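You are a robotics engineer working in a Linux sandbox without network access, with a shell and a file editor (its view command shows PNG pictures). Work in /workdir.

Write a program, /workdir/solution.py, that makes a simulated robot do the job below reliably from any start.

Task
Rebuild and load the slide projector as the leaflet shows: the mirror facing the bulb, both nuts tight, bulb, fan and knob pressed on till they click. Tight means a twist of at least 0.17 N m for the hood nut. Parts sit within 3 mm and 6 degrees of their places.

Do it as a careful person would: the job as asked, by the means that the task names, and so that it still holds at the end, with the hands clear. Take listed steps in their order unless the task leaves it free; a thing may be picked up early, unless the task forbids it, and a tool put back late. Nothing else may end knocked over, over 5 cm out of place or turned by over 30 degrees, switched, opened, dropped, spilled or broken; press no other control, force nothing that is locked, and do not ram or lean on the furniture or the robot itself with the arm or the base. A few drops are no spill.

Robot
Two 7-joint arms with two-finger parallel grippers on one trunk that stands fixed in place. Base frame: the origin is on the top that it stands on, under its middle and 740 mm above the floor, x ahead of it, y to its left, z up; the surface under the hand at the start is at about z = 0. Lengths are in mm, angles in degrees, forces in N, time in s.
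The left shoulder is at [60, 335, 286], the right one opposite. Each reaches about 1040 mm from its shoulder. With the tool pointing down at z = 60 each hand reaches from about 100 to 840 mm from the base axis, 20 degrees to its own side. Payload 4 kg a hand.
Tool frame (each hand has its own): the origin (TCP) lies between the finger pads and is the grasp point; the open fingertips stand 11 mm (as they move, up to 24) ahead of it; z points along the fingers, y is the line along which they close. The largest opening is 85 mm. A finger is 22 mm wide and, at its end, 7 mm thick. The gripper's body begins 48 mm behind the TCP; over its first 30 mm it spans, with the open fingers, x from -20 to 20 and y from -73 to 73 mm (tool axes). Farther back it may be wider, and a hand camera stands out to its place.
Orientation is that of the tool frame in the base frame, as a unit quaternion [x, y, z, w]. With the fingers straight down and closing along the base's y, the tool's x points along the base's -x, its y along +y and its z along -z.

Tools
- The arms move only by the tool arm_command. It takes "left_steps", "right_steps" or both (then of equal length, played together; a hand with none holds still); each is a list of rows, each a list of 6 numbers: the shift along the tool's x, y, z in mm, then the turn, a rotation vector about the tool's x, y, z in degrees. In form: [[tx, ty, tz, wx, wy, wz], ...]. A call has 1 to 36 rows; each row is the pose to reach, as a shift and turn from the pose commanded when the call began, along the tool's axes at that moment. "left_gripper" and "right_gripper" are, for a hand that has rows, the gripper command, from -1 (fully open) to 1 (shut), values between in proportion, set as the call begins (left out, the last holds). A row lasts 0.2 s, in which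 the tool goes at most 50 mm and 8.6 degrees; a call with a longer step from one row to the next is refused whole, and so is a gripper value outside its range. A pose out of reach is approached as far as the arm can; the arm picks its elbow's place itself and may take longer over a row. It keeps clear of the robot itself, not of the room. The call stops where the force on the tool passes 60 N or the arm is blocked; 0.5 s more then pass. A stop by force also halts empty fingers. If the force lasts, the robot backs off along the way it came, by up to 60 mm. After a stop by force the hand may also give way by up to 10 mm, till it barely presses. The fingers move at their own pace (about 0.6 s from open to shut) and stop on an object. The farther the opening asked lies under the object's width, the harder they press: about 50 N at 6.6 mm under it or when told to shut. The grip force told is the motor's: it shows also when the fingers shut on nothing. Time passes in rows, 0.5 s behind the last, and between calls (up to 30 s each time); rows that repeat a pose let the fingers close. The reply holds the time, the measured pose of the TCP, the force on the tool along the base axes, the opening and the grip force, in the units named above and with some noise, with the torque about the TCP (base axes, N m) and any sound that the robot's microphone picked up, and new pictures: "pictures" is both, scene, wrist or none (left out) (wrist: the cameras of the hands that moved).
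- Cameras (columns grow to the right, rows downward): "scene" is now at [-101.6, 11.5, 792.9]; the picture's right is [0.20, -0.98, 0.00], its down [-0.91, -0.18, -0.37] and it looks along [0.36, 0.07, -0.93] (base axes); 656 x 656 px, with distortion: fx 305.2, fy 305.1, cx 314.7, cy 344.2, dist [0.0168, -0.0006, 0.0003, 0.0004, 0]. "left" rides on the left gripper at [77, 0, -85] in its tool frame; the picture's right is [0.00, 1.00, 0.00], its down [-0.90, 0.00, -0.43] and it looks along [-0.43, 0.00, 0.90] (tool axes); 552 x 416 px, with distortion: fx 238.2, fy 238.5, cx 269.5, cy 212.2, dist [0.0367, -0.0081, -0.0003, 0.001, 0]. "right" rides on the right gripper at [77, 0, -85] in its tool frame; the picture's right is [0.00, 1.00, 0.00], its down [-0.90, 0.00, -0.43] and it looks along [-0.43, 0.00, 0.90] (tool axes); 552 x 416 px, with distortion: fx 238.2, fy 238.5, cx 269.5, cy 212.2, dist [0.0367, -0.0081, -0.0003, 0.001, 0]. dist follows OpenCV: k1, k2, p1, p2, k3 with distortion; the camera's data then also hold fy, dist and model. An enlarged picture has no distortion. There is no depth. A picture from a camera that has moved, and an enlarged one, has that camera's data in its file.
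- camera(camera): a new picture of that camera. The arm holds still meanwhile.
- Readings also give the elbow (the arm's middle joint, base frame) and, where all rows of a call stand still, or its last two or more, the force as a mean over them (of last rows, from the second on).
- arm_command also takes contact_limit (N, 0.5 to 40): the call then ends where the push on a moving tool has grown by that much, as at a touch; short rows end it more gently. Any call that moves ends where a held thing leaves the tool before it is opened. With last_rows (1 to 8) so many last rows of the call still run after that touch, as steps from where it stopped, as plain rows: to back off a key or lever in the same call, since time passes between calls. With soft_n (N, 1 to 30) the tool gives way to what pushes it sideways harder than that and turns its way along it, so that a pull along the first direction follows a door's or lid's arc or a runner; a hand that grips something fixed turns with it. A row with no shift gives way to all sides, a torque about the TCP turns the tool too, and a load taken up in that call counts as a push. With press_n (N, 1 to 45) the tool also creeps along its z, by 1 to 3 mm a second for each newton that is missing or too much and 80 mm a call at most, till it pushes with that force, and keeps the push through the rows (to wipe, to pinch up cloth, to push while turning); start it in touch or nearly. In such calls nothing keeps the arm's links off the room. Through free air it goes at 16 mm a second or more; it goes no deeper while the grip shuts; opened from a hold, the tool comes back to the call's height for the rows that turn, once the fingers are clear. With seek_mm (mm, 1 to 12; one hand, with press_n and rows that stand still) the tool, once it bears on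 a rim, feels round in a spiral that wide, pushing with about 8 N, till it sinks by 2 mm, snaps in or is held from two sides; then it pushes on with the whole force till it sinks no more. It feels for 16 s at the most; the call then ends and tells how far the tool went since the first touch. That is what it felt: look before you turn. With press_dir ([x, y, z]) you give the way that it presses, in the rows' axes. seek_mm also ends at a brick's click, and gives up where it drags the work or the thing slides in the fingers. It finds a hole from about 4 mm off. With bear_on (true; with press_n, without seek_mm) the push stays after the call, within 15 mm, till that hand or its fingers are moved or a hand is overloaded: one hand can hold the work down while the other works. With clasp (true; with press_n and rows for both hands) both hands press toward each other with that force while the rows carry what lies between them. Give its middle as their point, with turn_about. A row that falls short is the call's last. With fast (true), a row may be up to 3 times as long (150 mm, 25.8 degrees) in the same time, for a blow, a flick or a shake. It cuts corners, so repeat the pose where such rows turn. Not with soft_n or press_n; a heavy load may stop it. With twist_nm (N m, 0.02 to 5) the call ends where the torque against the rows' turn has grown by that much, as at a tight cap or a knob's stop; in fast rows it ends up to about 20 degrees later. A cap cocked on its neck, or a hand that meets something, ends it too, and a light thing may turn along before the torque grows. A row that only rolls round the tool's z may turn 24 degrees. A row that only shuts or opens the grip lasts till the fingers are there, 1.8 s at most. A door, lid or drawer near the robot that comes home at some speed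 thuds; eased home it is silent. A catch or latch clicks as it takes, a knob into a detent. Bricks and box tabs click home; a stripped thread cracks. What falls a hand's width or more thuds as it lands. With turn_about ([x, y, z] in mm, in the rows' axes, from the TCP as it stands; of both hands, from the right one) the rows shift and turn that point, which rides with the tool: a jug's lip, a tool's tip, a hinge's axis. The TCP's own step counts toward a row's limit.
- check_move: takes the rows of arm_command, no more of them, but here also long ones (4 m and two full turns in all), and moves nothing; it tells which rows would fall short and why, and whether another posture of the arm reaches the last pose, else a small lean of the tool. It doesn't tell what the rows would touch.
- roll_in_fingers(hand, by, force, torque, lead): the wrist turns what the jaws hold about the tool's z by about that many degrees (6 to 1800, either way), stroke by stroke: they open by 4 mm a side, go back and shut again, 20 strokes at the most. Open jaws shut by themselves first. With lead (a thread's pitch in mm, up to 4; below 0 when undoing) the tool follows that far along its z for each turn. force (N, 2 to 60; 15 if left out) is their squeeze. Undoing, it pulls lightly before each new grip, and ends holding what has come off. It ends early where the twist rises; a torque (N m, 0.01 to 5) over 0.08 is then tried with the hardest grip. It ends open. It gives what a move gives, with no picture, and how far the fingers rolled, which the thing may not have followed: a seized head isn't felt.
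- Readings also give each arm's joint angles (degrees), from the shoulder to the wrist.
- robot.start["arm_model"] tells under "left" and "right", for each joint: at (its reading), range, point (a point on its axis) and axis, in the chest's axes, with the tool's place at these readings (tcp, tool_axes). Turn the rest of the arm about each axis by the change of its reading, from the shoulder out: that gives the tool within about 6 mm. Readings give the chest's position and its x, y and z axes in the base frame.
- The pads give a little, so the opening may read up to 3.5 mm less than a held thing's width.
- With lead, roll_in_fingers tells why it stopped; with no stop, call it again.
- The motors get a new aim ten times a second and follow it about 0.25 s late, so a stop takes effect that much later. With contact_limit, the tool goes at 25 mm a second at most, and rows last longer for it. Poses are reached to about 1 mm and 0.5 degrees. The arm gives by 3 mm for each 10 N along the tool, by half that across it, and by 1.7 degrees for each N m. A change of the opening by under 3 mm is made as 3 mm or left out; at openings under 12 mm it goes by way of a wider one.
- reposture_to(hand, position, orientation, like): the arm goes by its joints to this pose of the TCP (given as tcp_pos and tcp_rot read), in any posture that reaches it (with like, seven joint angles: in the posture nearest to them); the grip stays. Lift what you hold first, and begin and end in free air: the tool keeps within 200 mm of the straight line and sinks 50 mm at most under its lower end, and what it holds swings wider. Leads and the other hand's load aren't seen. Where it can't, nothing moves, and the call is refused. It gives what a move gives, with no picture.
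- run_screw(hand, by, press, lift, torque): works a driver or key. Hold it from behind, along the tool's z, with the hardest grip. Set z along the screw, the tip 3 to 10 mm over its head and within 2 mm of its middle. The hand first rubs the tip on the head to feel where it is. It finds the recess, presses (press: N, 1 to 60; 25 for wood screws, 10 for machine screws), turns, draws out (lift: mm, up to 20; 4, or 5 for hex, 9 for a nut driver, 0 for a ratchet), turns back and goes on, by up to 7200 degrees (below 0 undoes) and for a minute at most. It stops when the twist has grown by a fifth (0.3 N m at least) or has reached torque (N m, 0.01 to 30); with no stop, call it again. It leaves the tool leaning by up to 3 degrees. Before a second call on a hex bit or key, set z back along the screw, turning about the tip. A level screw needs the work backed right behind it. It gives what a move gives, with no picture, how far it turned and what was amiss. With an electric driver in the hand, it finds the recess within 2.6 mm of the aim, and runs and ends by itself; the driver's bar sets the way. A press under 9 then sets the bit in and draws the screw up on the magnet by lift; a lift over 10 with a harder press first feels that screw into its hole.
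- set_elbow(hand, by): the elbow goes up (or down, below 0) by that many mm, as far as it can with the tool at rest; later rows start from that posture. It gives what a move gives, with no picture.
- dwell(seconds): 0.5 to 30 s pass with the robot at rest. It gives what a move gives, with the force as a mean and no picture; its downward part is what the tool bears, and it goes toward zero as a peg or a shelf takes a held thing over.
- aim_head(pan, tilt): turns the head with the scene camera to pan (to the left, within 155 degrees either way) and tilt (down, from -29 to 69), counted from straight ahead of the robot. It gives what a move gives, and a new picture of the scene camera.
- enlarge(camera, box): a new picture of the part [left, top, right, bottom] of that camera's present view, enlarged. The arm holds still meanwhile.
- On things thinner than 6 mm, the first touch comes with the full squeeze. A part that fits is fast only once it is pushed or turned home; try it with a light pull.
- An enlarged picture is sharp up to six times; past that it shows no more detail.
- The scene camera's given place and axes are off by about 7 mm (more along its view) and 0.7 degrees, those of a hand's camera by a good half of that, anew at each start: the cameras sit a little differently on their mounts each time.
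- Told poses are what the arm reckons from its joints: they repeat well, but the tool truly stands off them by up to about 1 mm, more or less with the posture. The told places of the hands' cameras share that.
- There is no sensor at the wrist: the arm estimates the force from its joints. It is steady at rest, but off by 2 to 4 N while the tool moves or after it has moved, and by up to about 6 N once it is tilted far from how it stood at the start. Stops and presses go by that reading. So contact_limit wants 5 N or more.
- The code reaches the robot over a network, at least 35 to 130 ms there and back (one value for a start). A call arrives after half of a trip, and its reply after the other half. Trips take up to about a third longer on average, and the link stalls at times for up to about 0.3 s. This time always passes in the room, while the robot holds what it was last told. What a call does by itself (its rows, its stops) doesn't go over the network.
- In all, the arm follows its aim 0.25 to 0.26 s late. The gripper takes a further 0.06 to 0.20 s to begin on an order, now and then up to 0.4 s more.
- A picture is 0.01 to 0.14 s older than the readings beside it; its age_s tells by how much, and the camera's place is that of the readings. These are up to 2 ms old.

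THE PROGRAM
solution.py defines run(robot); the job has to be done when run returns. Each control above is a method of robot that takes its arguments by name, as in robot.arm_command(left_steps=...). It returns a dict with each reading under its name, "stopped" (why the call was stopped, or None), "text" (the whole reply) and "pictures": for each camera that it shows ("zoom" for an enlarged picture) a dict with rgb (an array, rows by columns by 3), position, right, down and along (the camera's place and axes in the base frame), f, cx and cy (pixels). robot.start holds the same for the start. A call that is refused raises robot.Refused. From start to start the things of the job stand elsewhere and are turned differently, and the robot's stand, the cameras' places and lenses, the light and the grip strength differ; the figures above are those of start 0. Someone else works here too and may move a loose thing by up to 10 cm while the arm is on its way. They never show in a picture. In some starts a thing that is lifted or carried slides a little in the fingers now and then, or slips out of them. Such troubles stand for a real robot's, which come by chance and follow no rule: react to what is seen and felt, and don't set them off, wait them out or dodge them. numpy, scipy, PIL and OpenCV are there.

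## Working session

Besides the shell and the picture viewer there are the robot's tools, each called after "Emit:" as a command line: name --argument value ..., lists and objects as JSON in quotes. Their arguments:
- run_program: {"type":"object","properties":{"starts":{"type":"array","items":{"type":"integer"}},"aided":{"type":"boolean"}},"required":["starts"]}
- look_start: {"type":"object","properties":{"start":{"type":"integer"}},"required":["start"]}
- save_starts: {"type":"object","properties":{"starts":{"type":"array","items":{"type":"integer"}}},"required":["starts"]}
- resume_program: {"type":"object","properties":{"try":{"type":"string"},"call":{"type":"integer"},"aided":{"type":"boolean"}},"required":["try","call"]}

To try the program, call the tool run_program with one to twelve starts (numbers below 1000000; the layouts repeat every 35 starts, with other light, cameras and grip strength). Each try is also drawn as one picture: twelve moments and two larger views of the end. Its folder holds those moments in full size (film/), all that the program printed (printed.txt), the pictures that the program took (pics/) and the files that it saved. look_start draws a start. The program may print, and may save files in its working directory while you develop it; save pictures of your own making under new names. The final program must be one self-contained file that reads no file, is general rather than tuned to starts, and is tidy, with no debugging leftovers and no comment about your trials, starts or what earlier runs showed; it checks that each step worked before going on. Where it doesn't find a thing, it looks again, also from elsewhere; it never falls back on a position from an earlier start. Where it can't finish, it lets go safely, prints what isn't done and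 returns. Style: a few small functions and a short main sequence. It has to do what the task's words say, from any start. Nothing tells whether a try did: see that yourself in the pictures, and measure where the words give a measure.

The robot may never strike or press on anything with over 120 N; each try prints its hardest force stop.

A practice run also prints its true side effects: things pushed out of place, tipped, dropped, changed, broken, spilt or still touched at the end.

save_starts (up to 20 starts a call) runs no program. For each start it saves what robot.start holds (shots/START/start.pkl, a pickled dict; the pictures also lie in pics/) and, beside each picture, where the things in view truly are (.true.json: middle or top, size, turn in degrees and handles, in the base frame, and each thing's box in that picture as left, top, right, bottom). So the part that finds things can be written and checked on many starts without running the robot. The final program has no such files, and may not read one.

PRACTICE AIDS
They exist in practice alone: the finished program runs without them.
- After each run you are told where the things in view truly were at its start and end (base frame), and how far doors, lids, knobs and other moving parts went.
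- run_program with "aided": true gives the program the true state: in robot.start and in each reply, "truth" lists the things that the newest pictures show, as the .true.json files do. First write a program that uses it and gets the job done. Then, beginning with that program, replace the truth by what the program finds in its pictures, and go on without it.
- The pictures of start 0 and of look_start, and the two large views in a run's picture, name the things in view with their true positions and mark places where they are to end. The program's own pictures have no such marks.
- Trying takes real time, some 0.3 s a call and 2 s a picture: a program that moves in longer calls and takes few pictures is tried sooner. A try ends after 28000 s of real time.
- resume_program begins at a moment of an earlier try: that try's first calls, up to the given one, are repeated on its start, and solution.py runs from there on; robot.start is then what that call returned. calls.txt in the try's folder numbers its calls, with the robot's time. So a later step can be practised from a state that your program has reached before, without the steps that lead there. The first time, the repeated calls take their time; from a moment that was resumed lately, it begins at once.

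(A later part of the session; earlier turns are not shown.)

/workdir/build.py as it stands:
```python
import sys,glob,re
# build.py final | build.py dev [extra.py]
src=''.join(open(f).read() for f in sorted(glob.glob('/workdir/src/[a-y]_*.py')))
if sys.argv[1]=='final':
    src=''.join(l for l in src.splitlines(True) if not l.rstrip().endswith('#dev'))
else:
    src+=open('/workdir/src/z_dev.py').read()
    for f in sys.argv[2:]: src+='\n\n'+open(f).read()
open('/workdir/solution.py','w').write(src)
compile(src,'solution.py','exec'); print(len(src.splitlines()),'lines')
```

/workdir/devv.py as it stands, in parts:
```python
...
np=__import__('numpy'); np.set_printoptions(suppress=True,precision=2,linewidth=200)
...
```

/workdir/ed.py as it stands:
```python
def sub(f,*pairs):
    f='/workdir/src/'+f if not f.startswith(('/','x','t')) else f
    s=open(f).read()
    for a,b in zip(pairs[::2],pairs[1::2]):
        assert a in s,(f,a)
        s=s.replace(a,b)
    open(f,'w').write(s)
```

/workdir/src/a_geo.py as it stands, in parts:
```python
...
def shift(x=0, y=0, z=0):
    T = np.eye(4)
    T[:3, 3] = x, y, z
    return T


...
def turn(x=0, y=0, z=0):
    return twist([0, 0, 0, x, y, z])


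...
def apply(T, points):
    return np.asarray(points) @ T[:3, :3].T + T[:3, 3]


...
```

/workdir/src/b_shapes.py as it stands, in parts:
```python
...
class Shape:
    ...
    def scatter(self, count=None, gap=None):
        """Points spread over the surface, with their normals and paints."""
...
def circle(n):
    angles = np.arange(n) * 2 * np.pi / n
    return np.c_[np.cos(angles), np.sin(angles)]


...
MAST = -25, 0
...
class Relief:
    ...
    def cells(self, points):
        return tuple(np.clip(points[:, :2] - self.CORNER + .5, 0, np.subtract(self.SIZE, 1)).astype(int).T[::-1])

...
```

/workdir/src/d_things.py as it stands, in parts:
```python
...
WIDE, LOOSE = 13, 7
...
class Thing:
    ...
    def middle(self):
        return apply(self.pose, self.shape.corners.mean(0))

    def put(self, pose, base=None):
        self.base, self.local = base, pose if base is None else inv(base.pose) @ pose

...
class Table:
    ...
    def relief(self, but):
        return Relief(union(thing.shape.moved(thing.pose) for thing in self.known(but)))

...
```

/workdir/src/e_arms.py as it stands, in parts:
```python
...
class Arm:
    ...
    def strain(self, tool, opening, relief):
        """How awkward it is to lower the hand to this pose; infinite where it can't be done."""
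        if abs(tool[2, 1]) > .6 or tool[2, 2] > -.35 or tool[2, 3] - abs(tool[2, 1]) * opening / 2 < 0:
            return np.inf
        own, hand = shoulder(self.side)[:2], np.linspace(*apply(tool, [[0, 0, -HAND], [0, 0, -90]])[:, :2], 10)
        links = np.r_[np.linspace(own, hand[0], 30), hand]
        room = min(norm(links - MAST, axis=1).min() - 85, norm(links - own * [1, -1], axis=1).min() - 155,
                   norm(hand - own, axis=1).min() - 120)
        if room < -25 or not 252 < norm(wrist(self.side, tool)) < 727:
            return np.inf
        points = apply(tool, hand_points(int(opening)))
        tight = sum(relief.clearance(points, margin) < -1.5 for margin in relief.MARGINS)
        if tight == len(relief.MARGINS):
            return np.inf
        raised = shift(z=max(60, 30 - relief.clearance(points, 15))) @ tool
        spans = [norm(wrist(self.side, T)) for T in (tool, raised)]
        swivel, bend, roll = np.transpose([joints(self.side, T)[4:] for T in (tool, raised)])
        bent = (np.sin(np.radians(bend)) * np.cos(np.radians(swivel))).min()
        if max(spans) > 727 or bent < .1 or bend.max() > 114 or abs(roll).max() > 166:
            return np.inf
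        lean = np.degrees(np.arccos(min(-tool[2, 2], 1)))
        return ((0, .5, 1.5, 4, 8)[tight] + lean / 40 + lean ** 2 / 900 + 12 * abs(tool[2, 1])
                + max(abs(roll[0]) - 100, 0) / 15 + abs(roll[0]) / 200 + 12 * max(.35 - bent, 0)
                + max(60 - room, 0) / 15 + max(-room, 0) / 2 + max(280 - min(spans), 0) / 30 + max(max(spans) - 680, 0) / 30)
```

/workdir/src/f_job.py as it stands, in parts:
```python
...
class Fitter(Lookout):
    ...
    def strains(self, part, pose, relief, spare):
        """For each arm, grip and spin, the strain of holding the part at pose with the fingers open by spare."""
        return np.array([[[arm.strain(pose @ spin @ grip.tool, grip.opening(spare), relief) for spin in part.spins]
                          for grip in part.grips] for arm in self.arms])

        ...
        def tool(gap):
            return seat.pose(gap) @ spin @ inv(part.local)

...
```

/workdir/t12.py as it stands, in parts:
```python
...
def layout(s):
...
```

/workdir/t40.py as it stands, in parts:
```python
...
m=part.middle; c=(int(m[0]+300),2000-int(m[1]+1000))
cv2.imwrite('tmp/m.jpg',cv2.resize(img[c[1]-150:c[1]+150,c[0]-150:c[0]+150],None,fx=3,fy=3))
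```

```bash
cd /workdir; export OMP_NUM_THREADS=1; python3 - <<'EOF'
from ed import sub
sub('src/e_arms.py', """        room = min(norm(links - MAST, axis=1).min() - 85, norm(links - own * [1, -1], axis=1).min() - 155,
                   norm(hand - own, axis=1).min() - 120)
""", """        room = min(norm(links - MAST, axis=1).min() - 85, norm(hand - own, axis=1).min() - 120,
                   norm(np.r_[links, links - 100 * tool[:2, 2]] - own * [1, -1], axis=1).min() - 125)
""")
EOF
cat > t42.py <<'EOF'
from t12 import *
ims=[]
for s in range(12):
    b,t=layout(s)
    h=t.relief([]).heights[0]
    img=cv2.cvtColor(np.uint8(np.clip((h>0)*60+h*2,0,255)),cv2.COLOR_GRAY2BGR)
    for x,c in ((t.bulb,(0,255,255)),(t.fan,(0,128,255)),(t.lens,(255,0,0)),(t.knob,(255,0,255)),(t.nuts[0],(0,255,0)),(t.nuts[1],(0,255,0))):
        cv2.circle(img,(int(x.middle[0]+300),int(x.middle[1]+1000)),30,c,3)
    img=img[350:1700,250:1050].transpose(1,0,2)[::-1,::-1]
    img=cv2.resize(img,None,fx=.37,fy=.37,interpolation=cv2.INTER_AREA); cv2.putText(img,str(s),(5,20),0,.7,(255,255,255),2); ims.append(img)
    print(s,[(x.name[:4],tuple(x.middle[:2].round().astype(int).tolist())) for x in (t.body,t.bulb,t.fan,t.lens,t.knob,*t.nuts,t.hood,t.magazine)])
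cv2.imwrite('tmp/m.jpg',np.vstack([np.hstack(ims[i:i+3]) for i in range(0,12,3)]))
EOF
python3 t42.py
```

```text
0 [('body', (299, 60)), ('bulb', (540, 345)), ('fan', (112, 431)), ('lens', (426, -306)), ('knob', (44, -104)), ('rear', (429, -365)), ('fron', (172, -336)), ('hood', (383, 476)), ('maga', (367, -214))]
1 [('body', (227, 47)), ('bulb', (169, 296)), ('fan', (604, 344)), ('lens', (427, -296)), ('knob', (512, -235)), ('rear', (424, -371)), ('fron', (584, -409)), ('hood', (404, 406)), ('maga', (425, 11))]
2 [('body', (372, -19)), ('bulb', (461, 175)), ('fan', (144, 63)), ('lens', (542, -360)), ('knob', (68, -175)), ('rear', (262, -440)), ('fron', (196, -458)), ('hood', (440, 375)), ('maga', (99, -77))]
3 [('body', (205, 94)), ('bulb', (453, 211)), ('fan', (284, 319)), ('lens', (445, -38)), ('knob', (479, -254)), ('rear', (480, 145)), ('fron', (591, -158)), ('hood', (527, 509)), ('maga', (341, -161))]
4 [('body', (294, 74)), ('bulb', (433, 242)), ('fan', (164, 263)), ('lens', (547, -380)), ('knob', (272, -33)), ('rear', (463, -84)), ('fron', (382, -308)), ('hood', (430, 443)), ('maga', (307, -179))]
5 [('body', (255, 33)), ('bulb', (307, 208)), ('fan', (111, 243)), ('lens', (410, -404)), ('knob', (515, -315)), ('rear', (481, -266)), ('fron', (381, -266)), ('hood', (583, 383)), ('maga', (261, -153))]
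6 [('body', (335, -23)), ('bulb', (458, 83)), ('fan', (316, 374)), ('lens', (243, -516)), ('knob', (165, -296)), ('rear', (136, -160)), ('fron', (457, -77)), ('hood', (540, 318)), ('maga', (421, -555))]
7 [('body', (309, 195)), ('bulb', (127, 432)), ('fan', (469, 418)), ('lens', (426, -197)), ('knob', (401, -285)), ('rear', (517, -164)), ('fron', (297, -326)), ('hood', (532, 528)), ('maga', (319, -97))]
8 [('body', (400, 176)), ('bulb', (227, 593)), ('fan', (317, 485)), ('lens', (472, -237)), ('knob', (113, 161)), ('rear', (454, -148)), ('fron', (342, -288)), ('hood', (540, 485)), ('maga', (337, -84))]
9 [('body', (328, 67)), ('bulb', (336, 459)), ('fan', (150, 332)), ('lens', (304, -360)), ('knob', (378, -89)), ('rear', (519, -246)), ('fron', (224, -362)), ('hood', (589, 385)), ('maga', (382, -275))]
10 [('body', (354, 78)), ('bulb', (132, 16)), ('fan', (471, 186)), ('lens', (352, -265)), ('knob', (428, -446)), ('rear', (281, -118)), ('fron', (297, -334)), ('hood', (504, 390)), ('maga', (197, -395))]
11 [('body', (244, 110)), ('bulb', (291, 257)), ('fan', (377, 439)), ('lens', (465, 42)), ('knob', (416, -466)), ('rear', (62, -156)), ('fron', (230, -334)), ('hood', (564, 372)), ('maga', (487, -289))]Traceback (most recent call last):
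  File "<stdin>", line 2, in <module>
  File "/workdir/ed.py", line 3, in sub
    s=open(f).read()
      ~~~~^^^
FileNotFoundError: [Errno 2] No such file or directory: '/workdir/src/src/e_arms.py'
```

View /workdir/tmp/m.jpg

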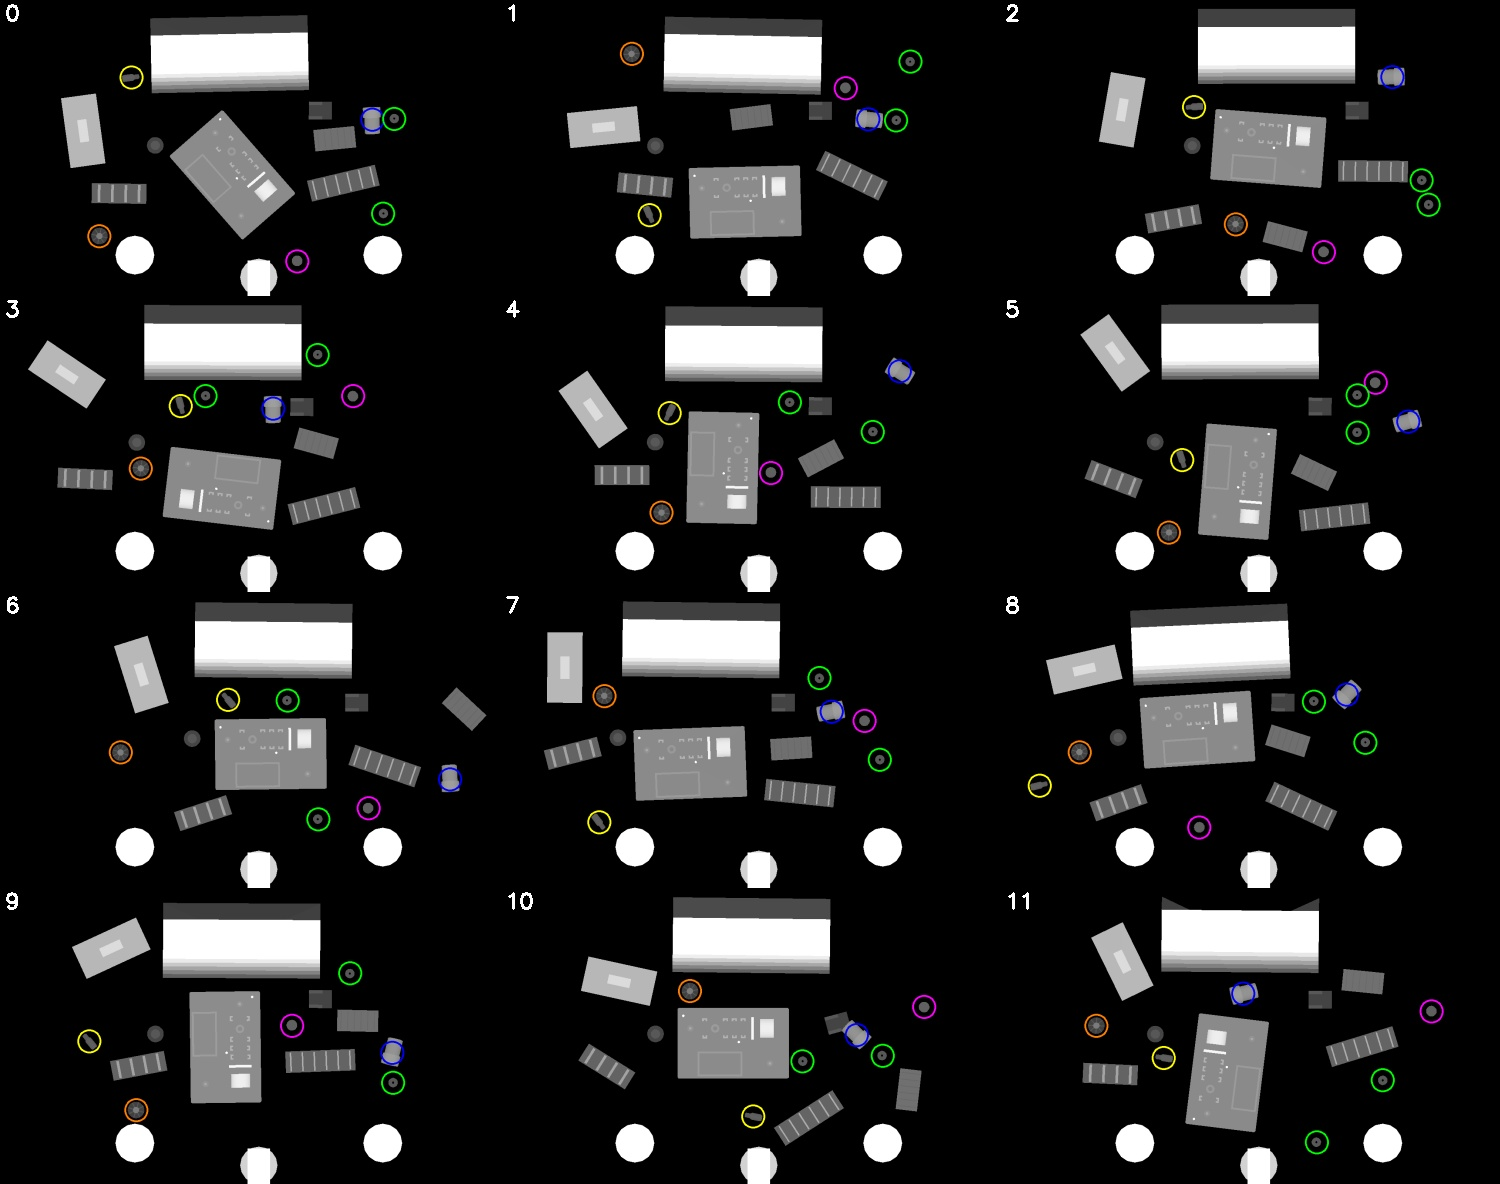

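```bash
cd /workdir; export OMP_NUM_THREADS=1; cat ed.py; python3 - <<'EOF'
from ed import sub
sub('e_arms.py', """        room = min(norm(links - MAST, axis=1).min() - 85, norm(links - own * [1, -1], axis=1).min() - 155,
                   norm(hand - own, axis=1).min() - 120)
""", """        room = min(norm(links - MAST, axis=1).min() - 85, norm(hand - own, axis=1).min() - 120,
                   norm(np.r_[links, links - 100 * tool[:2, 2]] - own * [1, -1], axis=1).min() - 125)
""")
EOF
cat > t43.py <<'EOF'
# synthetic placements: how often is a small part ungraspable?
from t12 import *
rng=np.random.default_rng(int(sys.argv[1])); names=sys.argv[2].split(','); N=int(sys.argv[3])
import collections; bad=collections.defaultdict(list); cnt=collections.Counter(); hard=collections.Counter()
for s in range(12):
    b,t=layout(s)
    for name in names:
        part=[x for x in t.loose if x.name==name][0]; keep=part.local
        relief=t.relief([part]); room=cv2.distanceTransform(np.uint8(relief.heights[0]==0),cv2.DIST_L2,5)
        side=1 if name in('bulb','fan') else -1
        n=0
        while n<N:
            p=np.array([rng.uniform(40,610),side*rng.uniform(-160,600),0])
            T=shift(*p)@turn(z=rng.uniform(0,360))@part.rests[0]
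            pts=apply(T,part.shape.scatter(200)[0])
            if room[relief.cells(pts)].min()<12 or min(norm(p[:2]-[60,335]),norm(p[:2]-[60,-335]))<88 or norm(p[:2])<110 or norm(p[:2])>720: continue
            n+=1; part.put(T); cnt[name]+=1
            f=b.strains(part,T,relief,WIDE).min()
            if f==np.inf: bad[name].append((s,p[:2].round().tolist(),round(min(norm(p[:2]-[60,335]),norm(p[:2]-[60,-335]))),int(room[relief.cells(pts)].min()),round(np.degrees(np.arctan2(T[1,2],T[0,2])))))
            elif f>12: hard[name]+=1
        part.put(keep)
for name in names:
    print(name,len(bad[name]),'hard',hard[name],'of',cnt[name])
    for x in bad[name]: print('   ',*x)
EOF
(time python3 t43.py 1 bulb,fan 40) > tmp/a.txt 2>&1 & (time python3 t43.py 2 lens,knob,'rear nut',magazine 25) > tmp/b.txt 2>&1; wait; cat tmp/a.txt tmp/b.txt
```

```text
def sub(f,*pairs):
    f='/workdir/src/'+f if not f.startswith(('/','x','t')) else f
    s=open(f).read()
    for a,b in zip(pairs[::2],pairs[1::2]):
        assert a in s,(f,a)
        s=s.replace(a,b)
    open(f,'w').write(s)
bulb 8 hard 2 of 480
    3 [133.0, 401.0] 98 23 -107
    5 [195.0, 443.0] 173 23 -25
    5 [182.0, 353.0] 123 14 -131
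    6 [551.0, 247.0] 499 15 -174
    10 [184.0, 396.0] 138 13 165
    10 [212.0, 452.0] 192 25 -101
    11 [177.0, 431.0] 152 20 9
    11 [127.0, 397.0] 92 19 -95
fan 0 hard 0 of 480

real	2m3.315s
user	2m2.074s
sys	0m0.271s
lens 0 hard 1 of 300
knob 0 hard 0 of 300
rear nut 0 hard 0 of 300
magazine 5 hard 0 of 300
    1 [116.0, -233.0] 116 32 0
    2 [51.0, 116.0] 219 27 0
    7 [73.0, -233.0] 103 22 0
    9 [71.0, -433.0] 99 15 0
    10 [81.0, 88.0] 248 15 0

real	3m34.894s
user	3m34.040s
sys	0m0.512s
```

```bash
cd /workdir; export OMP_NUM_THREADS=1; grep -n -A2 "room = min" src/e_arms.py; (python3 t12.py 0 1 2 3 4 5) > tmp/a.txt 2>&1 & (python3 t12.py 6 7 8 9 10 11) > tmp/b.txt 2>&1; wait; cat tmp/a.txt tmp/b.txt | cut -c1-130; grep -c "inf\|NOPRESS" tmp/a.txt tmp/b.txt; sed -i 's/^DROPS = .*/DROPS = 0/' x1.py; python3 build.py dev x1.py
```

```text
149:        room = min(norm(links - MAST, axis=1).min() - 85, norm(hand - own, axis=1).min() - 120,
150-                   norm(np.r_[links, links - 100 * tool[:2, 2]] - own * [1, -1], axis=1).min() - 125)
151-        if room < -25 or not 252 < norm(wrist(self.side, tool)) < 727:
0 [6, 6] fan:6.4l6 bulb:10.9l8 mirror:3.9r2 rear c:3.8l16 heat f:4.2l16 front :6.7l11 hood:0.6l1 rear n:1.7r2 front :5.6l2 knob:4.
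1 [6, 6] fan:0.5l0 bulb:26.4r4* bulb:9.5r8 mirror:1.7r0 rear c:1.7r0 heat f:3.8l16 front :6.2l16 hood:0.6l1 rear n:1.8r2 front :1.
2 [6, 6] fan:0.7r0 bulb:15.3r11* bulb:9.1r7 mirror:3.2r2 rear c:1.8r0 heat f:6.6r16 front :11.0l13 hood:0.3l1 rear n:1.6r2 front :
3 [6, 6] fan:1.0r0 bulb:13.0l4* bulb:7.4r8 mirror:2.6l4 rear c:3.4l2 heat f:3.7l16 front :5.7l14 hood:3.4l5 rear n:1.6r1 front :3.
4 [6, 6] fan:3.9r2 bulb:13.6r11* bulb:7.5l8 mirror:2.9r2 rear c:3.1l2 heat f:3.6l16 front :6.1l16 hood:2.5l5 rear n:1.5l1 front :1
5 [6, 6] fan:5.4r4 bulb:11.5l0 mirror:3.8l8 rear c:2.7l2 heat f:3.6l16 front :6.9l16 hood:2.1l5 rear n:1.4l1 front :1.5r2 knob:1.6
6 [6, 6] fan:1.3l2 bulb:15.6r11* bulb:10.0l7 mirror:1.8r0 rear c:1.9r0 heat f:3.3r14 front :7.7r14 hood:2.8l4 rear n:1.8l2 front :
7 [6, 6] fan:0.8l0 bulb:12.8l0 mirror:2.5l4 rear c:2.3l0 heat f:2.8l14 front :5.3l14 hood:0.5l1 rear n:1.7l1 front :1.5r2 knob:1.8
8 [6, 4] fan:1.4l0 bulb:11.7l0 mirror:5.6l37 rear c:5.2l18 heat f:5.6l18 front :7.8l18 hood:0.8l1 rear n:1.5l1 front :1.5l1 knob:2
9 [6, 6] fan:6.5r4 bulb:16.6l12* bulb:8.7r7 mirror:2.3r0 rear c:3.6l16 heat f:3.6l16 front :4.5r7 hood:0.6l0 rear n:1.6r0 front :3
10 [6, 6] fan:0.7l0 bulb:15.9r11* bulb:9.8r0 mirror:3.2l4 rear c:2.7l0 heat f:3.7l16 front :7.1l16 hood:1.3l1 rear n:1.6l0 front :
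11 [6, 6] fan:1.0l2 bulb:17.2r11* bulb:12.0l9 mirror:4.6r2 rear c:3.1r1 heat f:3.6l16 front :6.2l16 hood:2.3l4 rear n:2.9l2 front 
tmp/a.txt:0
tmp/b.txt:0
1636 lines
```

Emit:
run_program --starts '[70,71,72,73,74,75,76,77,78,79,80,81]' --aided true

```text
start 70: the simulator could not run this start; take another

start 71: the simulator could not run this start; take another

start 72: the simulator could not run this start; take another

start 73: the program ran to its end; ended at 2062 s after 585 calls; force stops 0; side effects: none; picture: runs/024_start73/film.png
truly, at the start (base frame, mm): projector body middle [230.0, 99.0, 58.0], turned 84.0 degrees; red-framed mirror middle [255.0, 451.0, 29.0], turned -92.0 degrees; condenser lens middle [258.0, 523.0, 29.0], turned -92.0 degrees; green heat filter middle [257.0, 487.0, 29.0], turned -92.0 degrees; condenser lens middle [254.0, 415.0, 29.0], turned -92.0 degrees; lamp hood middle [538.0, 519.0, 40.0], turned 56.0 degrees; projection lens middle [444.0, -38.0, 23.0], turned 1.0 degrees; slide magazine middle [353.0, -156.0, 13.0], turned -105.0 degrees; white photo slide middle [187.0, -192.0, 31.0], turned -75.0 degrees; blue photo slide middle [163.0, -99.0, 31.0], turned -75.0 degrees; yellow photo slide middle [203.0, -254.0, 31.0], turned -75.0 degrees; green photo slide middle [171.0, -130.0, 31.0], turned -75.0 degrees; red photo slide middle [195.0, -223.0, 31.0], turned -75.0 degrees; orange photo slide middle [179.0, -161.0, 31.0], turned -75.0 degrees; projector bulb middle [456.0, 213.0, 9.0], turned -75.0 degrees; orange fan middle [285.0, 319.0, 16.0], turned -43.0 degrees
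truly, at the end (base frame, mm): projector body middle [231.0, 99.0, 58.0], turned 83.0 degrees; condenser lens middle [188.0, 83.0, 63.0], turned 83.0 degrees; lamp hood middle [186.0, 51.0, 80.0], turned 83.0 degrees; projection lens middle [202.0, 204.0, 64.0], turned 84.0 degrees; slide magazine middle [283.0, 57.0, 53.0], turned -97.0 degrees; white photo slide middle [278.0, 12.0, 69.0], turned -96.0 degrees; blue photo slide middle [279.0, 30.0, 69.0], turned -97.0 degrees; yellow photo slide middle [282.0, 48.0, 69.0], turned -97.0 degrees; green photo slide middle [284.0, 65.0, 69.0], turned -97.0 degrees; red photo slide middle [286.0, 83.0, 69.0], turned -97.0 degrees; orange photo slide middle [288.0, 101.0, 69.0], turned -97.0 degrees; projector bulb middle [185.0, 56.0, 63.0], turned -24.0 degrees; orange fan middle [178.0, -11.0, 60.0], turned -52.0 degrees; focus knob middle [297.0, 192.0, 53.0], turned -176.0 degrees; hood nut middle [229.0, 115.0, 109.0], turned -50.0 degrees; hood nut middle [142.0, -26.0, 109.0], turned -124.0 degrees
fan: the fan is not in the fingers

start 74: the simulator could not run this start; take another

start 75: the program ran to its end; ended at 1857 s after 516 calls; force stops 0; side effects: none; picture: runs/024_start75/film.png
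truly, at the start (base frame, mm): projector body middle [248.0, 57.0, 58.0], turned 176.0 degrees; red-framed mirror middle [248.0, 377.0, 29.0], turned -112.0 degrees; condenser lens middle [275.0, 444.0, 29.0], turned -112.0 degrees; green heat filter middle [261.0, 410.0, 29.0], turned -112.0 degrees; condenser lens middle [235.0, 344.0, 29.0], turned -112.0 degrees; lamp hood middle [594.0, 387.0, 40.0], turned 36.0 degrees; projection lens middle [409.0, -401.0, 23.0], turned -73.0 degrees; slide magazine middle [273.0, -150.0, 13.0], turned -115.0 degrees; white photo slide middle [154.0, -222.0, 31.0], turned -83.0 degrees; blue photo slide middle [143.0, -127.0, 31.0], turned -83.0 degrees; yellow photo slide middle [162.0, -286.0, 31.0], turned -83.0 degrees; green photo slide middle [147.0, -159.0, 31.0], turned -83.0 degrees; red photo slide middle [158.0, -254.0, 31.0], turned -83.0 degrees; orange photo slide middle [151.0, -190.0, 31.0], turned -83.0 degrees; projector bulb middle [310.0, 209.0, 9.0], turned -72.0 degrees; orange fan middle [109.0, 244.0, 16.0], turned 54.0 degrees
truly, at the end (base frame, mm): projector body middle [248.0, 57.0, 58.0], turned 176.0 degrees; green heat filter middle [241.0, 18.0, 63.0], turned 176.0 degrees; condenser lens middle [217.0, 19.0, 63.0], turned 176.0 degrees; lamp hood middle [297.0, 14.0, 80.0], turned 176.0 degrees; projection lens middle [144.0, 25.0, 64.0], turned 176.0 degrees; slide magazine middle [288.0, 111.0, 53.0], turned -4.0 degrees; white photo slide middle [333.0, 108.0, 69.0], turned -4.0 degrees; blue photo slide middle [315.0, 109.0, 69.0], turned -4.0 degrees; yellow photo slide middle [297.0, 111.0, 69.0], turned -4.0 degrees; green photo slide middle [279.0, 112.0, 69.0], turned -4.0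 degrees; red photo slide middle [261.0, 113.0, 69.0], turned -4.0 degrees; orange photo slide middle [243.0, 114.0, 69.0], turned -4.0 degrees; projector bulb middle [293.0, 14.0, 63.0], turned 52.0 degrees; focus knob middle [152.0, 120.0, 53.0], turned -169.0 degrees; hood nut middle [232.0, 56.0, 109.0], turned -43.0 degrees; hood nut middle [376.0, -26.0, 109.0], turned 17.0 degrees
lens: the right arm did not get there: stopped in row 5 (right hand): the force on the tool changed by as much as was asked; the commanded pose now lies on the row's line, as far along as the tool got
lens: the lens is stuck

start 76: the program did not end by itself; ended at 113 s after 47 calls; force stops 0; side effects: none; picture: runs/024_start76/film.png
truly, at the start (base frame, mm): projector body middle [312.0, -32.0, 58.0], turned -90.0 degrees; red-framed mirror middle [158.0, 136.0, 29.0], turned -73.0 degrees; condenser lens middle [136.0, 205.0, 29.0], turned -73.0 degrees; green heat filter middle [147.0, 171.0, 29.0], turned -73.0 degrees; condenser lens middle [169.0, 102.0, 29.0], turned -73.0 degrees; lamp hood middle [529.0, 316.0, 40.0], turned -162.0 degrees; projection lens middle [245.0, -517.0, 23.0], turned -177.0 degrees; slide magazine middle [432.0, -556.0, 13.0], turned -133.0 degrees; white photo slide middle [275.0, -356.0, 31.0], turned -109.0 degrees; blue photo slide middle [306.0, -265.0, 31.0], turned -109.0 degrees; yellow photo slide middle [254.0, -417.0, 31.0], turned -109.0 degrees; green photo slide middle [296.0, -296.0, 31.0], turned -109.0 degrees; red photo slide middle [265.0, -386.0, 31.0], turned -109.0 degrees; orange photo slide middle [285.0, -326.0, 31.0], turned -109.0 degrees; projector bulb middle [457.0, 80.0, 9.0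], turned 132.0 degrees; orange fan middle [315.0, 376.0, 16.0], turned 67.0 degrees
truly, at the end (base frame, mm): projector body middle [312.0, -32.0, 58.0], turned -90.0 degrees; red-framed mirror middle [158.0, 136.0, 29.0], turned -73.0 degrees; condenser lens middle [136.0, 205.0, 29.0], turned -73.0 degrees; green heat filter middle [147.0, 171.0, 29.0], turned -73.0 degrees; condenser lens middle [169.0, 102.0, 29.0], turned -73.0 degrees; lamp hood middle [529.0, 316.0, 40.0], turned -162.0 degrees; projection lens middle [245.0, -517.0, 23.0], turned -177.0 degrees; slide magazine middle [432.0, -556.0, 13.0], turned -133.0 degrees; white photo slide middle [275.0, -356.0, 31.0], turned -109.0 degrees; blue photo slide middle [306.0, -265.0, 31.0], turned -109.0 degrees; yellow photo slide middle [254.0, -417.0, 31.0], turned -109.0 degrees; green photo slide middle [296.0, -296.0, 31.0], turned -109.0 degrees; red photo slide middle [265.0, -386.0, 31.0], turned -109.0 degrees; orange photo slide middle [285.0, -326.0, 31.0], turned -109.0 degrees; projector bulb middle [457.0, 80.0, 9.0], turned 132.0 degrees; orange fan middle [315.0, 376.0, 16.0], turned 67.0 degrees

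start 77: the program ran to its end; ended at 2212 s after 651 calls; force stops 0; side effects: none; picture: runs/024_start77/film.png
truly, at the start (base frame, mm): projector body middle [287.0, 187.0, 58.0], turned -88.0 degrees; red-framed mirror middle [318.0, 485.0, 29.0], turned -75.0 degrees; condenser lens middle [299.0, 555.0, 29.0], turned -75.0 degrees; green heat filter middle [309.0, 520.0, 29.0], turned -75.0 degrees; condenser lens middle [327.0, 451.0, 29.0], turned -75.0 degrees; lamp hood middle [546.0, 523.0, 40.0], turned -1.0 degrees; projection lens middle [427.0, -194.0, 23.0], turned -78.0 degrees; slide magazine middle [328.0, -88.0, 13.0], turned -86.0 degrees; white photo slide middle [206.0, -127.0, 31.0], turned -96.0 degrees; blue photo slide middle [216.0, -31.0, 31.0], turned -96.0 degrees; yellow photo slide middle [199.0, -191.0, 31.0], turned -96.0 degrees; green photo slide middle [212.0, -63.0, 31.0], turned -96.0 degrees; red photo slide middle [202.0, -159.0, 31.0], turned -96.0 degrees; orange photo slide middle [209.0, -95.0, 31.0], turned -96.0 degrees; orange fan middle [469.0, 417.0, 16.0], turned -111.0 degrees; focus knob middle [402.0, -286.0, 9.0], turned 81.0 degrees
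truly, at the end (base frame, mm): projector body middle [288.0, 187.0, 58.0], turned -88.0 degrees; red-framed mirror middle [325.0, 264.0, 63.0], turned -88.0 degrees; condenser lens middle [329.0, 160.0, 63.0], turned -88.0 degrees; green heat filter middle [328.0, 184.0, 63.0], turned -88.0 degrees; condenser lens middle [327.0, 209.0, 63.0], turned 92.0 degrees; lamp hood middle [326.0, 240.0, 80.0], turned -88.0 degrees; projection lens middle [332.0, 87.0, 64.0], turned -88.0 degrees; slide magazine middle [231.0, 221.0, 53.0], turned -88.0 degrees; white photo slide middle [230.0, 266.0, 69.0], turned 92.0 degrees; blue photo slide middle [230.0, 248.0, 69.0], turned -88.0 degrees; yellow photo slide middle [230.0, 229.0, 69.0], turned -88.0 degrees; green photo slide middle [231.0, 212.0, 69.0], turned -88.0 degrees; red photo slide middle [232.0, 193.0, 69.0], turned -88.0 degrees; orange photo slide middle [233.0, 176.0, 69.0], turned -88.0 degrees; orange fan middle [323.0, 303.0, 60.0], turned -178.0 degrees; focus knob middle [237.0, 85.0, 53.0], turned 120.0 degrees
rear nut: it slipped out of the fingers
white slide: the white slide does not go in
white slide: it slipped out of the fingers

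start 78: the program ran to its end; ended at 1716 s after 491 calls; force stops 0; side effects: none; picture: runs/024_start78/film.png
truly, at the start (base frame, mm): projector body middle [377.0, 167.0, 58.0], turned -86.0 degrees; red-framed mirror middle [186.0, 365.0, 29.0], turned -71.0 degrees; green heat filter middle [174.0, 399.0, 29.0], turned -71.0 degrees; condenser lens middle [198.0, 331.0, 29.0], turned -71.0 degrees; lamp hood middle [540.0, 469.0, 40.0], turned -78.0 degrees; projection lens middle [474.0, -240.0, 23.0], turned 136.0 degrees; slide magazine middle [347.0, -79.0, 13.0], turned -107.0 degrees; white photo slide middle [164.0, -129.0, 31.0], turned -115.0 degrees; blue photo slide middle [205.0, -43.0, 31.0], turned -115.0 degrees; yellow photo slide middle [137.0, -187.0, 31.0], turned -115.0 degrees; green photo slide middle [191.0, -71.0, 31.0], turned -115.0 degrees; red photo slide middle [150.0, -158.0, 31.0], turned -115.0 degrees; orange photo slide middle [178.0, -100.0, 31.0], turned -115.0 degrees; orange fan middle [317.0, 485.0, 16.0], turned -5.0 degrees; focus knob middle [115.0, 164.0, 9.0], turned -143.0 degrees; hood nut middle [343.0, -288.0, 7.0], turned -5.0 degrees
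truly, at the end (base frame, mm): projector body middle [377.0, 167.0, 58.0], turned -86.0 degrees; condenser lens middle [419.0, 141.0, 63.0], turned -85.0 degrees; green heat filter middle [417.0, 165.0, 63.0], turned -86.0 degrees; lamp hood middle [414.0, 221.0, 80.0], turned -86.0 degrees; projection lens middle [424.0, 69.0, 64.0], turned -86.0 degrees; slide magazine middle [319.0, 199.0, 53.0], turned -86.0 degrees; white photo slide middle [317.0, 244.0, 69.0], turned -86.0 degrees; blue photo slide middle [317.0, 226.0, 69.0], turned -86.0 degrees; yellow photo slide middle [319.0, 208.0, 69.0], turned -86.0 degrees; green photo slide middle [320.0, 190.0, 69.0], turned -86.0 degrees; red photo slide middle [321.0, 171.0, 69.0], turned -86.0 degrees; orange photo slide middle [322.0, 154.0, 69.0], turned -86.0 degrees; orange fan middle [410.0, 284.0, 60.0], turned -41.0 degrees; focus knob middle [329.0, 63.0, 53.0], turned -108.0 degrees; hood nut middle [442.0, 305.0, 109.0], turned 42.0 degrees; hood nut middle [381.0, 151.0, 109.0], turned -71.0 degrees
rear condenser: it slipped out of the fingers

start 79: the program ran to its end; ended at 1877 s after 540 calls; force stops 0; side effects: none; picture: runs/024_start79/film.png
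truly, at the start (base frame, mm): projector body middle [320.0, 90.0, 58.0], turned -179.0 degrees; red-framed mirror middle [272.0, 307.0, 29.0], turned -79.0 degrees; condenser lens middle [258.0, 378.0, 29.0], turned -79.0 degrees; green heat filter middle [265.0, 343.0, 29.0], turned -79.0 degrees; condenser lens middle [278.0, 272.0, 29.0], turned -79.0 degrees; lamp hood middle [586.0, 400.0, 40.0], turned 115.0 degrees; projection lens middle [307.0, -362.0, 23.0], turned 166.0 degrees; slide magazine middle [392.0, -267.0, 13.0], turned 89.0 degrees; white photo slide middle [285.0, -183.0, 31.0], turned -88.0 degrees; blue photo slide middle [281.0, -87.0, 31.0], turned -88.0 degrees; yellow photo slide middle [287.0, -247.0, 31.0], turned -88.0 degrees; green photo slide middle [282.0, -119.0, 31.0], turned -88.0 degrees; red photo slide middle [286.0, -215.0, 31.0], turned -88.0 degrees; orange photo slide middle [283.0, -151.0, 31.0], turned -88.0 degrees; projector bulb middle [333.0, 458.0, 9.0], turned 130.0 degrees; orange fan middle [149.0, 332.0, 16.0], turned 62.0 degrees
truly, at the end (base frame, mm): projector body middle [320.0, 90.0, 58.0], turned -179.0 degrees; red-framed mirror middle [397.0, 51.0, 63.0], turned -179.0 degrees; condenser lens middle [341.0, 50.0, 63.0], turned -179.0 degrees; green heat filter middle [317.0, 50.0, 63.0], turned -179.0 degrees; condenser lens middle [293.0, 50.0, 63.0], turned 1.0 degrees; lamp hood middle [372.0, 51.0, 80.0], turned -179.0 degrees; projection lens middle [220.0, 48.0, 64.0], turned -179.0 degrees; slide magazine middle [355.0, 146.0, 53.0], turned 1.0 degrees; white photo slide middle [400.0, 147.0, 69.0], turned 1.0 degrees; blue photo slide middle [382.0, 147.0, 69.0], turned 1.0 degrees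; yellow photo slide middle [364.0, 147.0, 69.0], turned 1.0 degrees; green photo slide middle [346.0, 146.0, 69.0], turned 1.0 degrees; red photo slide middle [328.0, 146.0, 69.0], turned 1.0 degrees; orange photo slide middle [310.0, 146.0, 69.0], turned 1.0 degrees; projector bulb middle [369.0, 51.0, 63.0], turned 16.0 degrees; focus knob middle [219.0, 143.0, 53.0], turned 5.0 degrees
rear condenser: the rear condenser does not go home

start 80: the program ran to its end; ended at 2085 s after 622 calls; force stops 0; side effects: none; picture: runs/024_start80/film.png
truly, at the start (base frame, mm): projector body middle [330.0, 70.0, 58.0], turned -90.0 degrees; red-framed mirror middle [257.0, 397.0, 29.0], turned -122.0 degrees; condenser lens middle [295.0, 458.0, 29.0], turned -122.0 degrees; green heat filter middle [276.0, 427.0, 29.0], turned -122.0 degrees; condenser lens middle [238.0, 366.0, 29.0], turned -122.0 degrees; lamp hood middle [495.0, 377.0, 40.0], turned -103.0 degrees; projection lens middle [355.0, -261.0, 24.0], turned -133.0 degrees; slide magazine middle [204.0, -404.0, 13.0], turned 173.0 degrees; white photo slide middle [136.0, -148.0, 31.0], turned -57.0 degrees; blue photo slide middle [84.0, -68.0, 31.0], turned -57.0 degrees; yellow photo slide middle [170.0, -202.0, 31.0], turned -57.0 degrees; green photo slide middle [101.0, -95.0, 31.0], turned -57.0 degrees; red photo slide middle [153.0, -175.0, 31.0], turned -57.0 degrees; orange photo slide middle [118.0, -121.0, 31.0], turned -57.0 degrees; projector bulb middle [131.0, 14.0, 9.0], turned 167.0 degrees; orange fan middle [471.0, 186.0, 16.0], turned 58.0 degrees
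truly, at the end (base frame, mm): projector body middle [330.0, 70.0, 58.0], turned -90.0 degrees; red-framed mirror middle [370.0, 146.0, 63.0], turned -90.0 degrees; condenser lens middle [370.0, 90.0, 63.0], turned 90.0 degrees; green heat filter middle [370.0, 66.0, 63.0], turned -90.0 degrees; condenser lens middle [370.0, 42.0, 63.0], turned 90.0 degrees; lamp hood middle [370.0, 122.0, 80.0], turned -90.0 degrees; projection lens middle [370.0, -31.0, 64.0], turned -90.0 degrees; slide magazine middle [274.0, 104.0, 53.0], turned -90.0 degrees; white photo slide middle [275.0, 149.0, 69.0], turned -90.0 degrees; blue photo slide middle [274.0, 131.0, 69.0], turned -90.0 degrees; yellow photo slide middle [274.0, 113.0, 69.0], turned -90.0 degrees; green photo slide middle [275.0, 95.0, 69.0], turned -90.0 degrees; red photo slide middle [274.0, 78.0, 69.0], turned -90.0 degrees; orange photo slide middle [274.0, 60.0, 69.0], turned -90.0 degrees; orange fan middle [370.0, 185.0, 60.0], turned 90.0 degrees; focus knob middle [275.0, -30.0, 53.0], turned 65.0 degrees
front condenser: it slipped out of the fingers

start 81: the program ran to its end; ended at 1779 s after 518 calls; force stops 0; side effects: none; picture: runs/024_start81/film.png
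truly, at the start (base frame, mm): projector body middle [249.0, 85.0, 58.0], turned -7.0 degrees; red-framed mirror middle [246.0, 384.0, 29.0], turned -93.0 degrees; condenser lens middle [250.0, 456.0, 29.0], turned -93.0 degrees; green heat filter middle [248.0, 420.0, 29.0], turned -93.0 degrees; condenser lens middle [244.0, 348.0, 29.0], turned -93.0 degrees; lamp hood middle [550.0, 369.0, 40.0], turned -154.0 degrees; projection lens middle [465.0, 40.0, 23.0], turned 103.0 degrees; slide magazine middle [500.0, -282.0, 13.0], turned 84.0 degrees; white photo slide middle [327.0, -296.0, 31.0], turned -73.0 degrees; blue photo slide middle [299.0, -204.0, 31.0], turned -73.0 degrees; yellow photo slide middle [345.0, -357.0, 31.0], turned -73.0 degrees; green photo slide middle [308.0, -235.0, 31.0], turned -73.0 degrees; red photo slide middle [336.0, -327.0, 31.0], turned -73.0 degrees; orange photo slide middle [317.0, -266.0, 31.0], turned -73.0 degrees; projector bulb middle [291.0, 255.0, 9.0], turned 171.0 degrees; orange fan middle [378.0, 439.0, 16.0], turned 87.0 degrees
truly, at the end (base frame, mm): projector body middle [249.0, 85.0, 58.0], turned -7.0 degrees; red-framed mirror middle [178.0, 134.0, 63.0], turned -7.0 degrees; condenser lens middle [234.0, 128.0, 63.0], turned 174.0 degrees; green heat filter middle [258.0, 124.0, 63.0], turned 174.0 degrees; condenser lens middle [282.0, 121.0, 63.0], turned 174.0 degrees; lamp hood middle [202.0, 131.0, 80.0], turned -7.0 degrees; projection lens middle [354.0, 113.0, 64.0], turned -7.0 degrees; slide magazine middle [209.0, 33.0, 53.0], turned -7.0 degrees; white photo slide middle [164.0, 39.0, 69.0], turned -6.0 degrees; blue photo slide middle [182.0, 36.0, 69.0], turned -7.0 degrees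; yellow photo slide middle [200.0, 34.0, 69.0], turned -7.0 degrees; green photo slide middle [218.0, 32.0, 69.0], turned -7.0 degrees; red photo slide middle [236.0, 30.0, 69.0], turned -7.0 degrees; orange photo slide middle [254.0, 27.0, 69.0], turned -7.0 degrees; projector bulb middle [206.0, 131.0, 63.0], turned 80.0 degrees; orange fan middle [140.0, 139.0, 60.0], turned -7.0 degrees
fan: the fan is not in the fingers
```

```bash
cd /workdir; free -m; nproc; cat /sys/fs/cgroup/memory.max /sys/fs/cgroup/memory.peak /sys/fs/cgroup/memory.events 2>/dev/null; ls -d runs/024*; ls runs/024_start76 runs/024_start70 2>&1; tail -5 runs/024_start76/log.txt | cut -c1-250; cat runs/024_start76/printed.txt | tail; tail -3 runs/024_start76/calls.txt | cut -c1-200; ./sm 024
```

```text
               total        used        free      shared  buff/cache   available
Mem:            3984         306        3757          13          89        3677
Swap:              0           0           0
2
runs/024_start70
runs/024_start71
runs/024_start72
runs/024_start73
runs/024_start74
runs/024_start75
runs/024_start76
runs/024_start77
runs/024_start78
runs/024_start79
runs/024_start80
runs/024_start81
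runs/024_start70:
log.txt
pics
printed.txt
solution.py

runs/024_start76:
calls.txt
film
film.png
log.txt
pics
printed.txt
solution.py
   #41 t=98.8 arm_command right 8 [  9.1  38.2   2.6   3.1   2.4 -38.9]  -> [345.7, -72.5, 206.9] F[-0.7, 0.2, 0.0] o85.3 q[ -5  33 -65 103  26  65  49] 
   #42 t=100.9 set_elbow right   {'by': 42.06353028800914} -> [345.8, -72.4, 206.2] F[-0.4, 0.2, -0.3] o85.3 q[ 17  21 -27 103   4  60  71] 
   #43 t=103.1 arm_command right 8 [-17.4  32.1   0.4   0.5   3.9 -33.8]  -> [381.8, -73.3, 202.2] F[-0.2, 1.0, -0.2] o85.3 q[  8  27 -34  98   6  63 107] 
   #45 t=106.3 arm_command right 11 [ 123.2   -0.4 -143.4   -0.   -19.9   -0. ]  -> [298.4, -25.6, 365.2] F[0.1, 0.0, -1.5] o85.3 q[ 26  14 -44  85  19  87  80] 
calibrate right 6 0.76 [-0.94  2.41  6.63  0.14  0.27 -0.28] [311.4 -33.   -0.3   0.   -0.  -89.5] 
45 106.3 s arm_command
46 106.4 s enlarge
47 112.5 s arm_command
024_start70 
024_start71 
024_start72 
024_start73  L1.25 L1.20 #74| fan:r0 <<fan the fan is not in the fingers ['fan']>> L1.20 fan:l2 g0.6! #108| bulb:l4* g1.0 L1.24 bulb:r8 g-1.7! #150| mirr:l4 g-0.4 i1.40 #169| REV[] rear:l2 g-0.3 i1.08 #194| heat:l16 g0.2 i1.11 #212| fron:l14 g-1.0 i0.85 #231| REV[] hood:l5 g-0.1 i1.10 #257| rear:r2 g6.7 T1.6 #284| fron:r1 g5.7 T0.8 #307| knob:r0 g2.1 p16:2.0 p30:2.0 p40:1.0! #332| lens:r4 g1.0 p8:0.8 #352| maga:r0 g3.4 i1.09 #369| whit:l0 g0.0 i1.15 #388| blue:l0 g-0.0 i1.07 #405| yell:l0 g0.2 i1.08 #422| gree:l0 g0.1 i0.63 #439| red:l0 g0.1 i0.84 #456| oran:l0 g-0.3 i1.20 #473| REV['green slide', 'red slide', 'orange slide'] L1.00 L0.88 #494| L0.98 L0.92 #509| L0.98 L1.00 #524| REV['white slide', 'blue slide', 'yellow slide'] L0.96 L0.91 #546| L0.95 L0.65 L0.80 #568| L0.96 L0.92 #582| #585|
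024_start74 
024_start75  L1.29 L1.09 #79| fan:r4 g0.3 p16:0.0 p30:-1.0! #105| bulb:l0 g-0.3 p16:0.5 p30:-0.7! #133| mirr:l8 g0.0 i1.32 #151| REV[] rear:l2 g-0.9 i1.02 #178| heat:l16 g-1.0 i1.01 #196| fron:l11 g-0.4 i0.92 #213| REV[] hood:l5 g-0.1 i1.03 #238| rear:l1 g5.9 T0.4 #261| fron:l1 g5.2 T0.3 #284| knob:r0 g2.3 p16:1.9 p30:1.0! #309| lens:r4 g1.3 <<lens the right arm did not get there: stopped in row 5 (right hand): the force on the tool>> L1.26 lens:l13 <<lens the lens is stuck ['body']>> L1.12 L1.23 p8:-1.2 #377| maga:l0 g1.5 i1.00 #399| whit:l1 g-0.3 i0.97 #416| blue:l0 g-0.7 i0.98 #433| yell:r11 g-0.2 i0.79 #453| gree:l0 g0.3 i0.75 #471| red:l1 g-0.2 i0.92 #489| oran:l0 g-0.2 i1.21 #507| REV[] #516|
024_start76 
024_start77  L1.31 L1.35 #75| fan:l0 g1.0 p16:0.6 p30:-0.5! #95| bulb:l0 g0.0 p16:0.9 p30:-0.1! #121| mirr:l29 g-0.8 i1.16 #138| REV[] rear:l0 g-1.8 i1.17 #168| heat:l14 g-0.3 i1.19 #185| fron:l14 g-0.8 i0.98 #203| REV[] hood:l1 g-0.0 i1.11 #226| rear:l1 <<rear nut it slipped out of the fingers []>> L1.35 rear:l0 g5.7 T-1.7 #269| fron:r2 g5.8 T1.6 #295| knob:r0 g1.4 p16:1.4 p30:0.2! #318| lens:l4 g1.4 p8:1.0 #339| maga:r0 g2.9 i1.10 #357| whit:l9 g19.2 g18.9 g19.0 <<white slide the white slide does not go in ['magazine']>> L1.08 L0.53 L0.59 L0.37 L0.44 L1.14 whit:r13* g-0.5 i1.13 whit:r7 <<white slide it slipped out of the fingers []>> L1.25 whit:r52* g-0.4 L1.28 whit:r34* g-0.3 i0.89 whit:r9 g-0.6 i1.08 #546| blue:r0 g-0.5 i0.85 #564| yell:l2 g4.8 p16:-3.0 #587| gree:r0 g-0.3 i0.85 #605| red:l0 g0.0 i0.85 #623| oran:r0 g-1.3 i1.01 #641| REV[] #651|
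024_start78  L1.21 L1.22 #69| fan:l0 g1.1 p16:1.5 p30:0.5! #91| bulb:l0 g0.1 p16:1.3 p30:0.1! #116| mirr:l37 g-0.4 i1.18 #133| REV[] rear:l18 <<rear condenser it slipped out of the fingers []>> L1.20 rear:r1 g-0.3 i0.85 #176| heat:l18 g-0.7 i1.11 #194| fron:l11 g-0.7 i0.95 #211| REV[] hood:l1 g-0.1 i1.15 #235| rear:l1 g6.6 T1.4 #258| fron:l1 g5.9 T0.8 #282| knob:r2 g1.5 p16:1.7 p30:0.6! #306| lens:r13 g0.1 p8:0.1 #326| maga:r0 g2.7 i1.15 #343| whit:l7 g-0.5 i1.05 #362| blue:r0 g0.1 i0.82 #380| yell:l1 g-0.1 i1.08 #399| gree:r0 g-0.8 i0.89 #419| red:l0 g-0.0 i0.84 #438| oran:l0 g-0.3 i1.07 #455| REV['lens'] L1.03 L0.98 #481| REV[] #491|
024_start79  L1.27 L1.07 #77| fan:r4 g0.7 p16:0.7 p30:-0.0! #105| bulb:l12* g0.0 L1.27 bulb:r7 g0.4 p16:1.6 p30:0.2! #152| mirr:r0 g-1.1 i1.37 #170| REV[] rear:l16 g15.8 g14.1 p16:17.5 <<rear condenser the rear condenser does not go home ['body']>> L1.25 L0.99 rear:l18 g-0.4 i1.07 #247| heat:l16 g0.4 i1.05 #264| fron:r14 g-0.5 i0.78 #284| REV[] hood:l0 g-0.5 i1.02 #311| rear:r0 g6.5 T0.1 #333| fron:l1 g5.7 T0.1 #360| knob:r0 g2.4 p16:2.6 p30:2.6 p40:1.2! #385| lens:r13 g-0.1 p8:-0.0 #405| maga:r0 g3.8 i1.01 #426| whit:l0 g-0.0 i1.13 #444| blue:l0 g-0.4 i0.92 #461| yell:l0 g-0.0 i1.03 #479| gree:l0 g-0.0 i0.86 #496| red:l0 g-0.5 i0.90 #513| oran:l0 g-0.4 i1.18 #531| REV[] #540|
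024_start80  L1.27 L1.34 #74| fan:l0 g1.1 p16:0.3 p30:-0.8! #94| bulb:r11* g1.3 L1.17 bulb:r0 g0.0 p16:1.5 p30:1.2 p40:0.0! #146| mirr:l4 g-1.1 i1.32 #166| REV[] rear:l0 g-1.6 i1.21 #194| heat:l16 g8.3 p16:-0.5 #215| fron:l16 <<front condenser it slipped out of the fingers []>> L1.19 fron:r24* g1.3 L1.35 fron:l28* g0.0 i1.33 fron:l14 g0.0 i1.03 #297| REV[] hood:l1 g-0.0 i1.12 #323| rear:l1 g6.5 T0.3 #345| fron:l0 g6.2 T-1.0 #367| knob:r0 g1.6 p16:2.2 p30:1.0! #392| lens:r13 g0.0 p8:-0.0 #411| maga:r4* g-0.7 L1.42 maga:r0 g5.0 i1.07 #450| whit:l0 g-0.2 i1.15 #469| blue:l2 g0.1 i0.95 #487| yell:l0 g-0.0 i1.13 #505| gree:l2 g-0.5 i0.79 #524| red:l0 g0.3 i0.81 #542| oran:l0 g0.6 i1.07 #561| REV['lens'] L1.05 L0.97 #588| REV['lens'] L1.01 L0.92 #618| #622|
024_start81  L1.25 L1.24 #76| fan:l2 <<fan the fan is not in the fingers ['fan']>> L1.27 fan:l4 g1.3 p16:-4.1! #112| bulb:r11* g-1.2 L1.17 bulb:l9 g-0.4 p16:0.2 p30:-0.9! #161| mirr:r2 g-1.3 i1.26 #182| REV[] rear:l16 g-0.5 i1.13 #213| heat:l16 g0.0 i1.21 #230| fron:l16 g-0.6 i1.20 #247| REV[] hood:l4 g0.0 i0.93 #272| rear:l2 g5.9 T-1.2 #299| fron:l2 g5.2 T1.8 #323| knob:r0 g2.1 p16:2.5 p30:1.5! #348| lens:r4 g0.9 p8:0.7 #370| maga:r0 g4.1 i1.17 #391| whit:r7 g-0.0 i1.07 #409| blue:l0 g-0.6 i1.30 #429| yell:r0 g-0.8 i1.16 #449| gree:l0 g-0.5 i0.98 #469| red:r0 g-0.1 i0.89 #489| oran:l0 g0.4 i1.18 #508| REV[] #518|
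```

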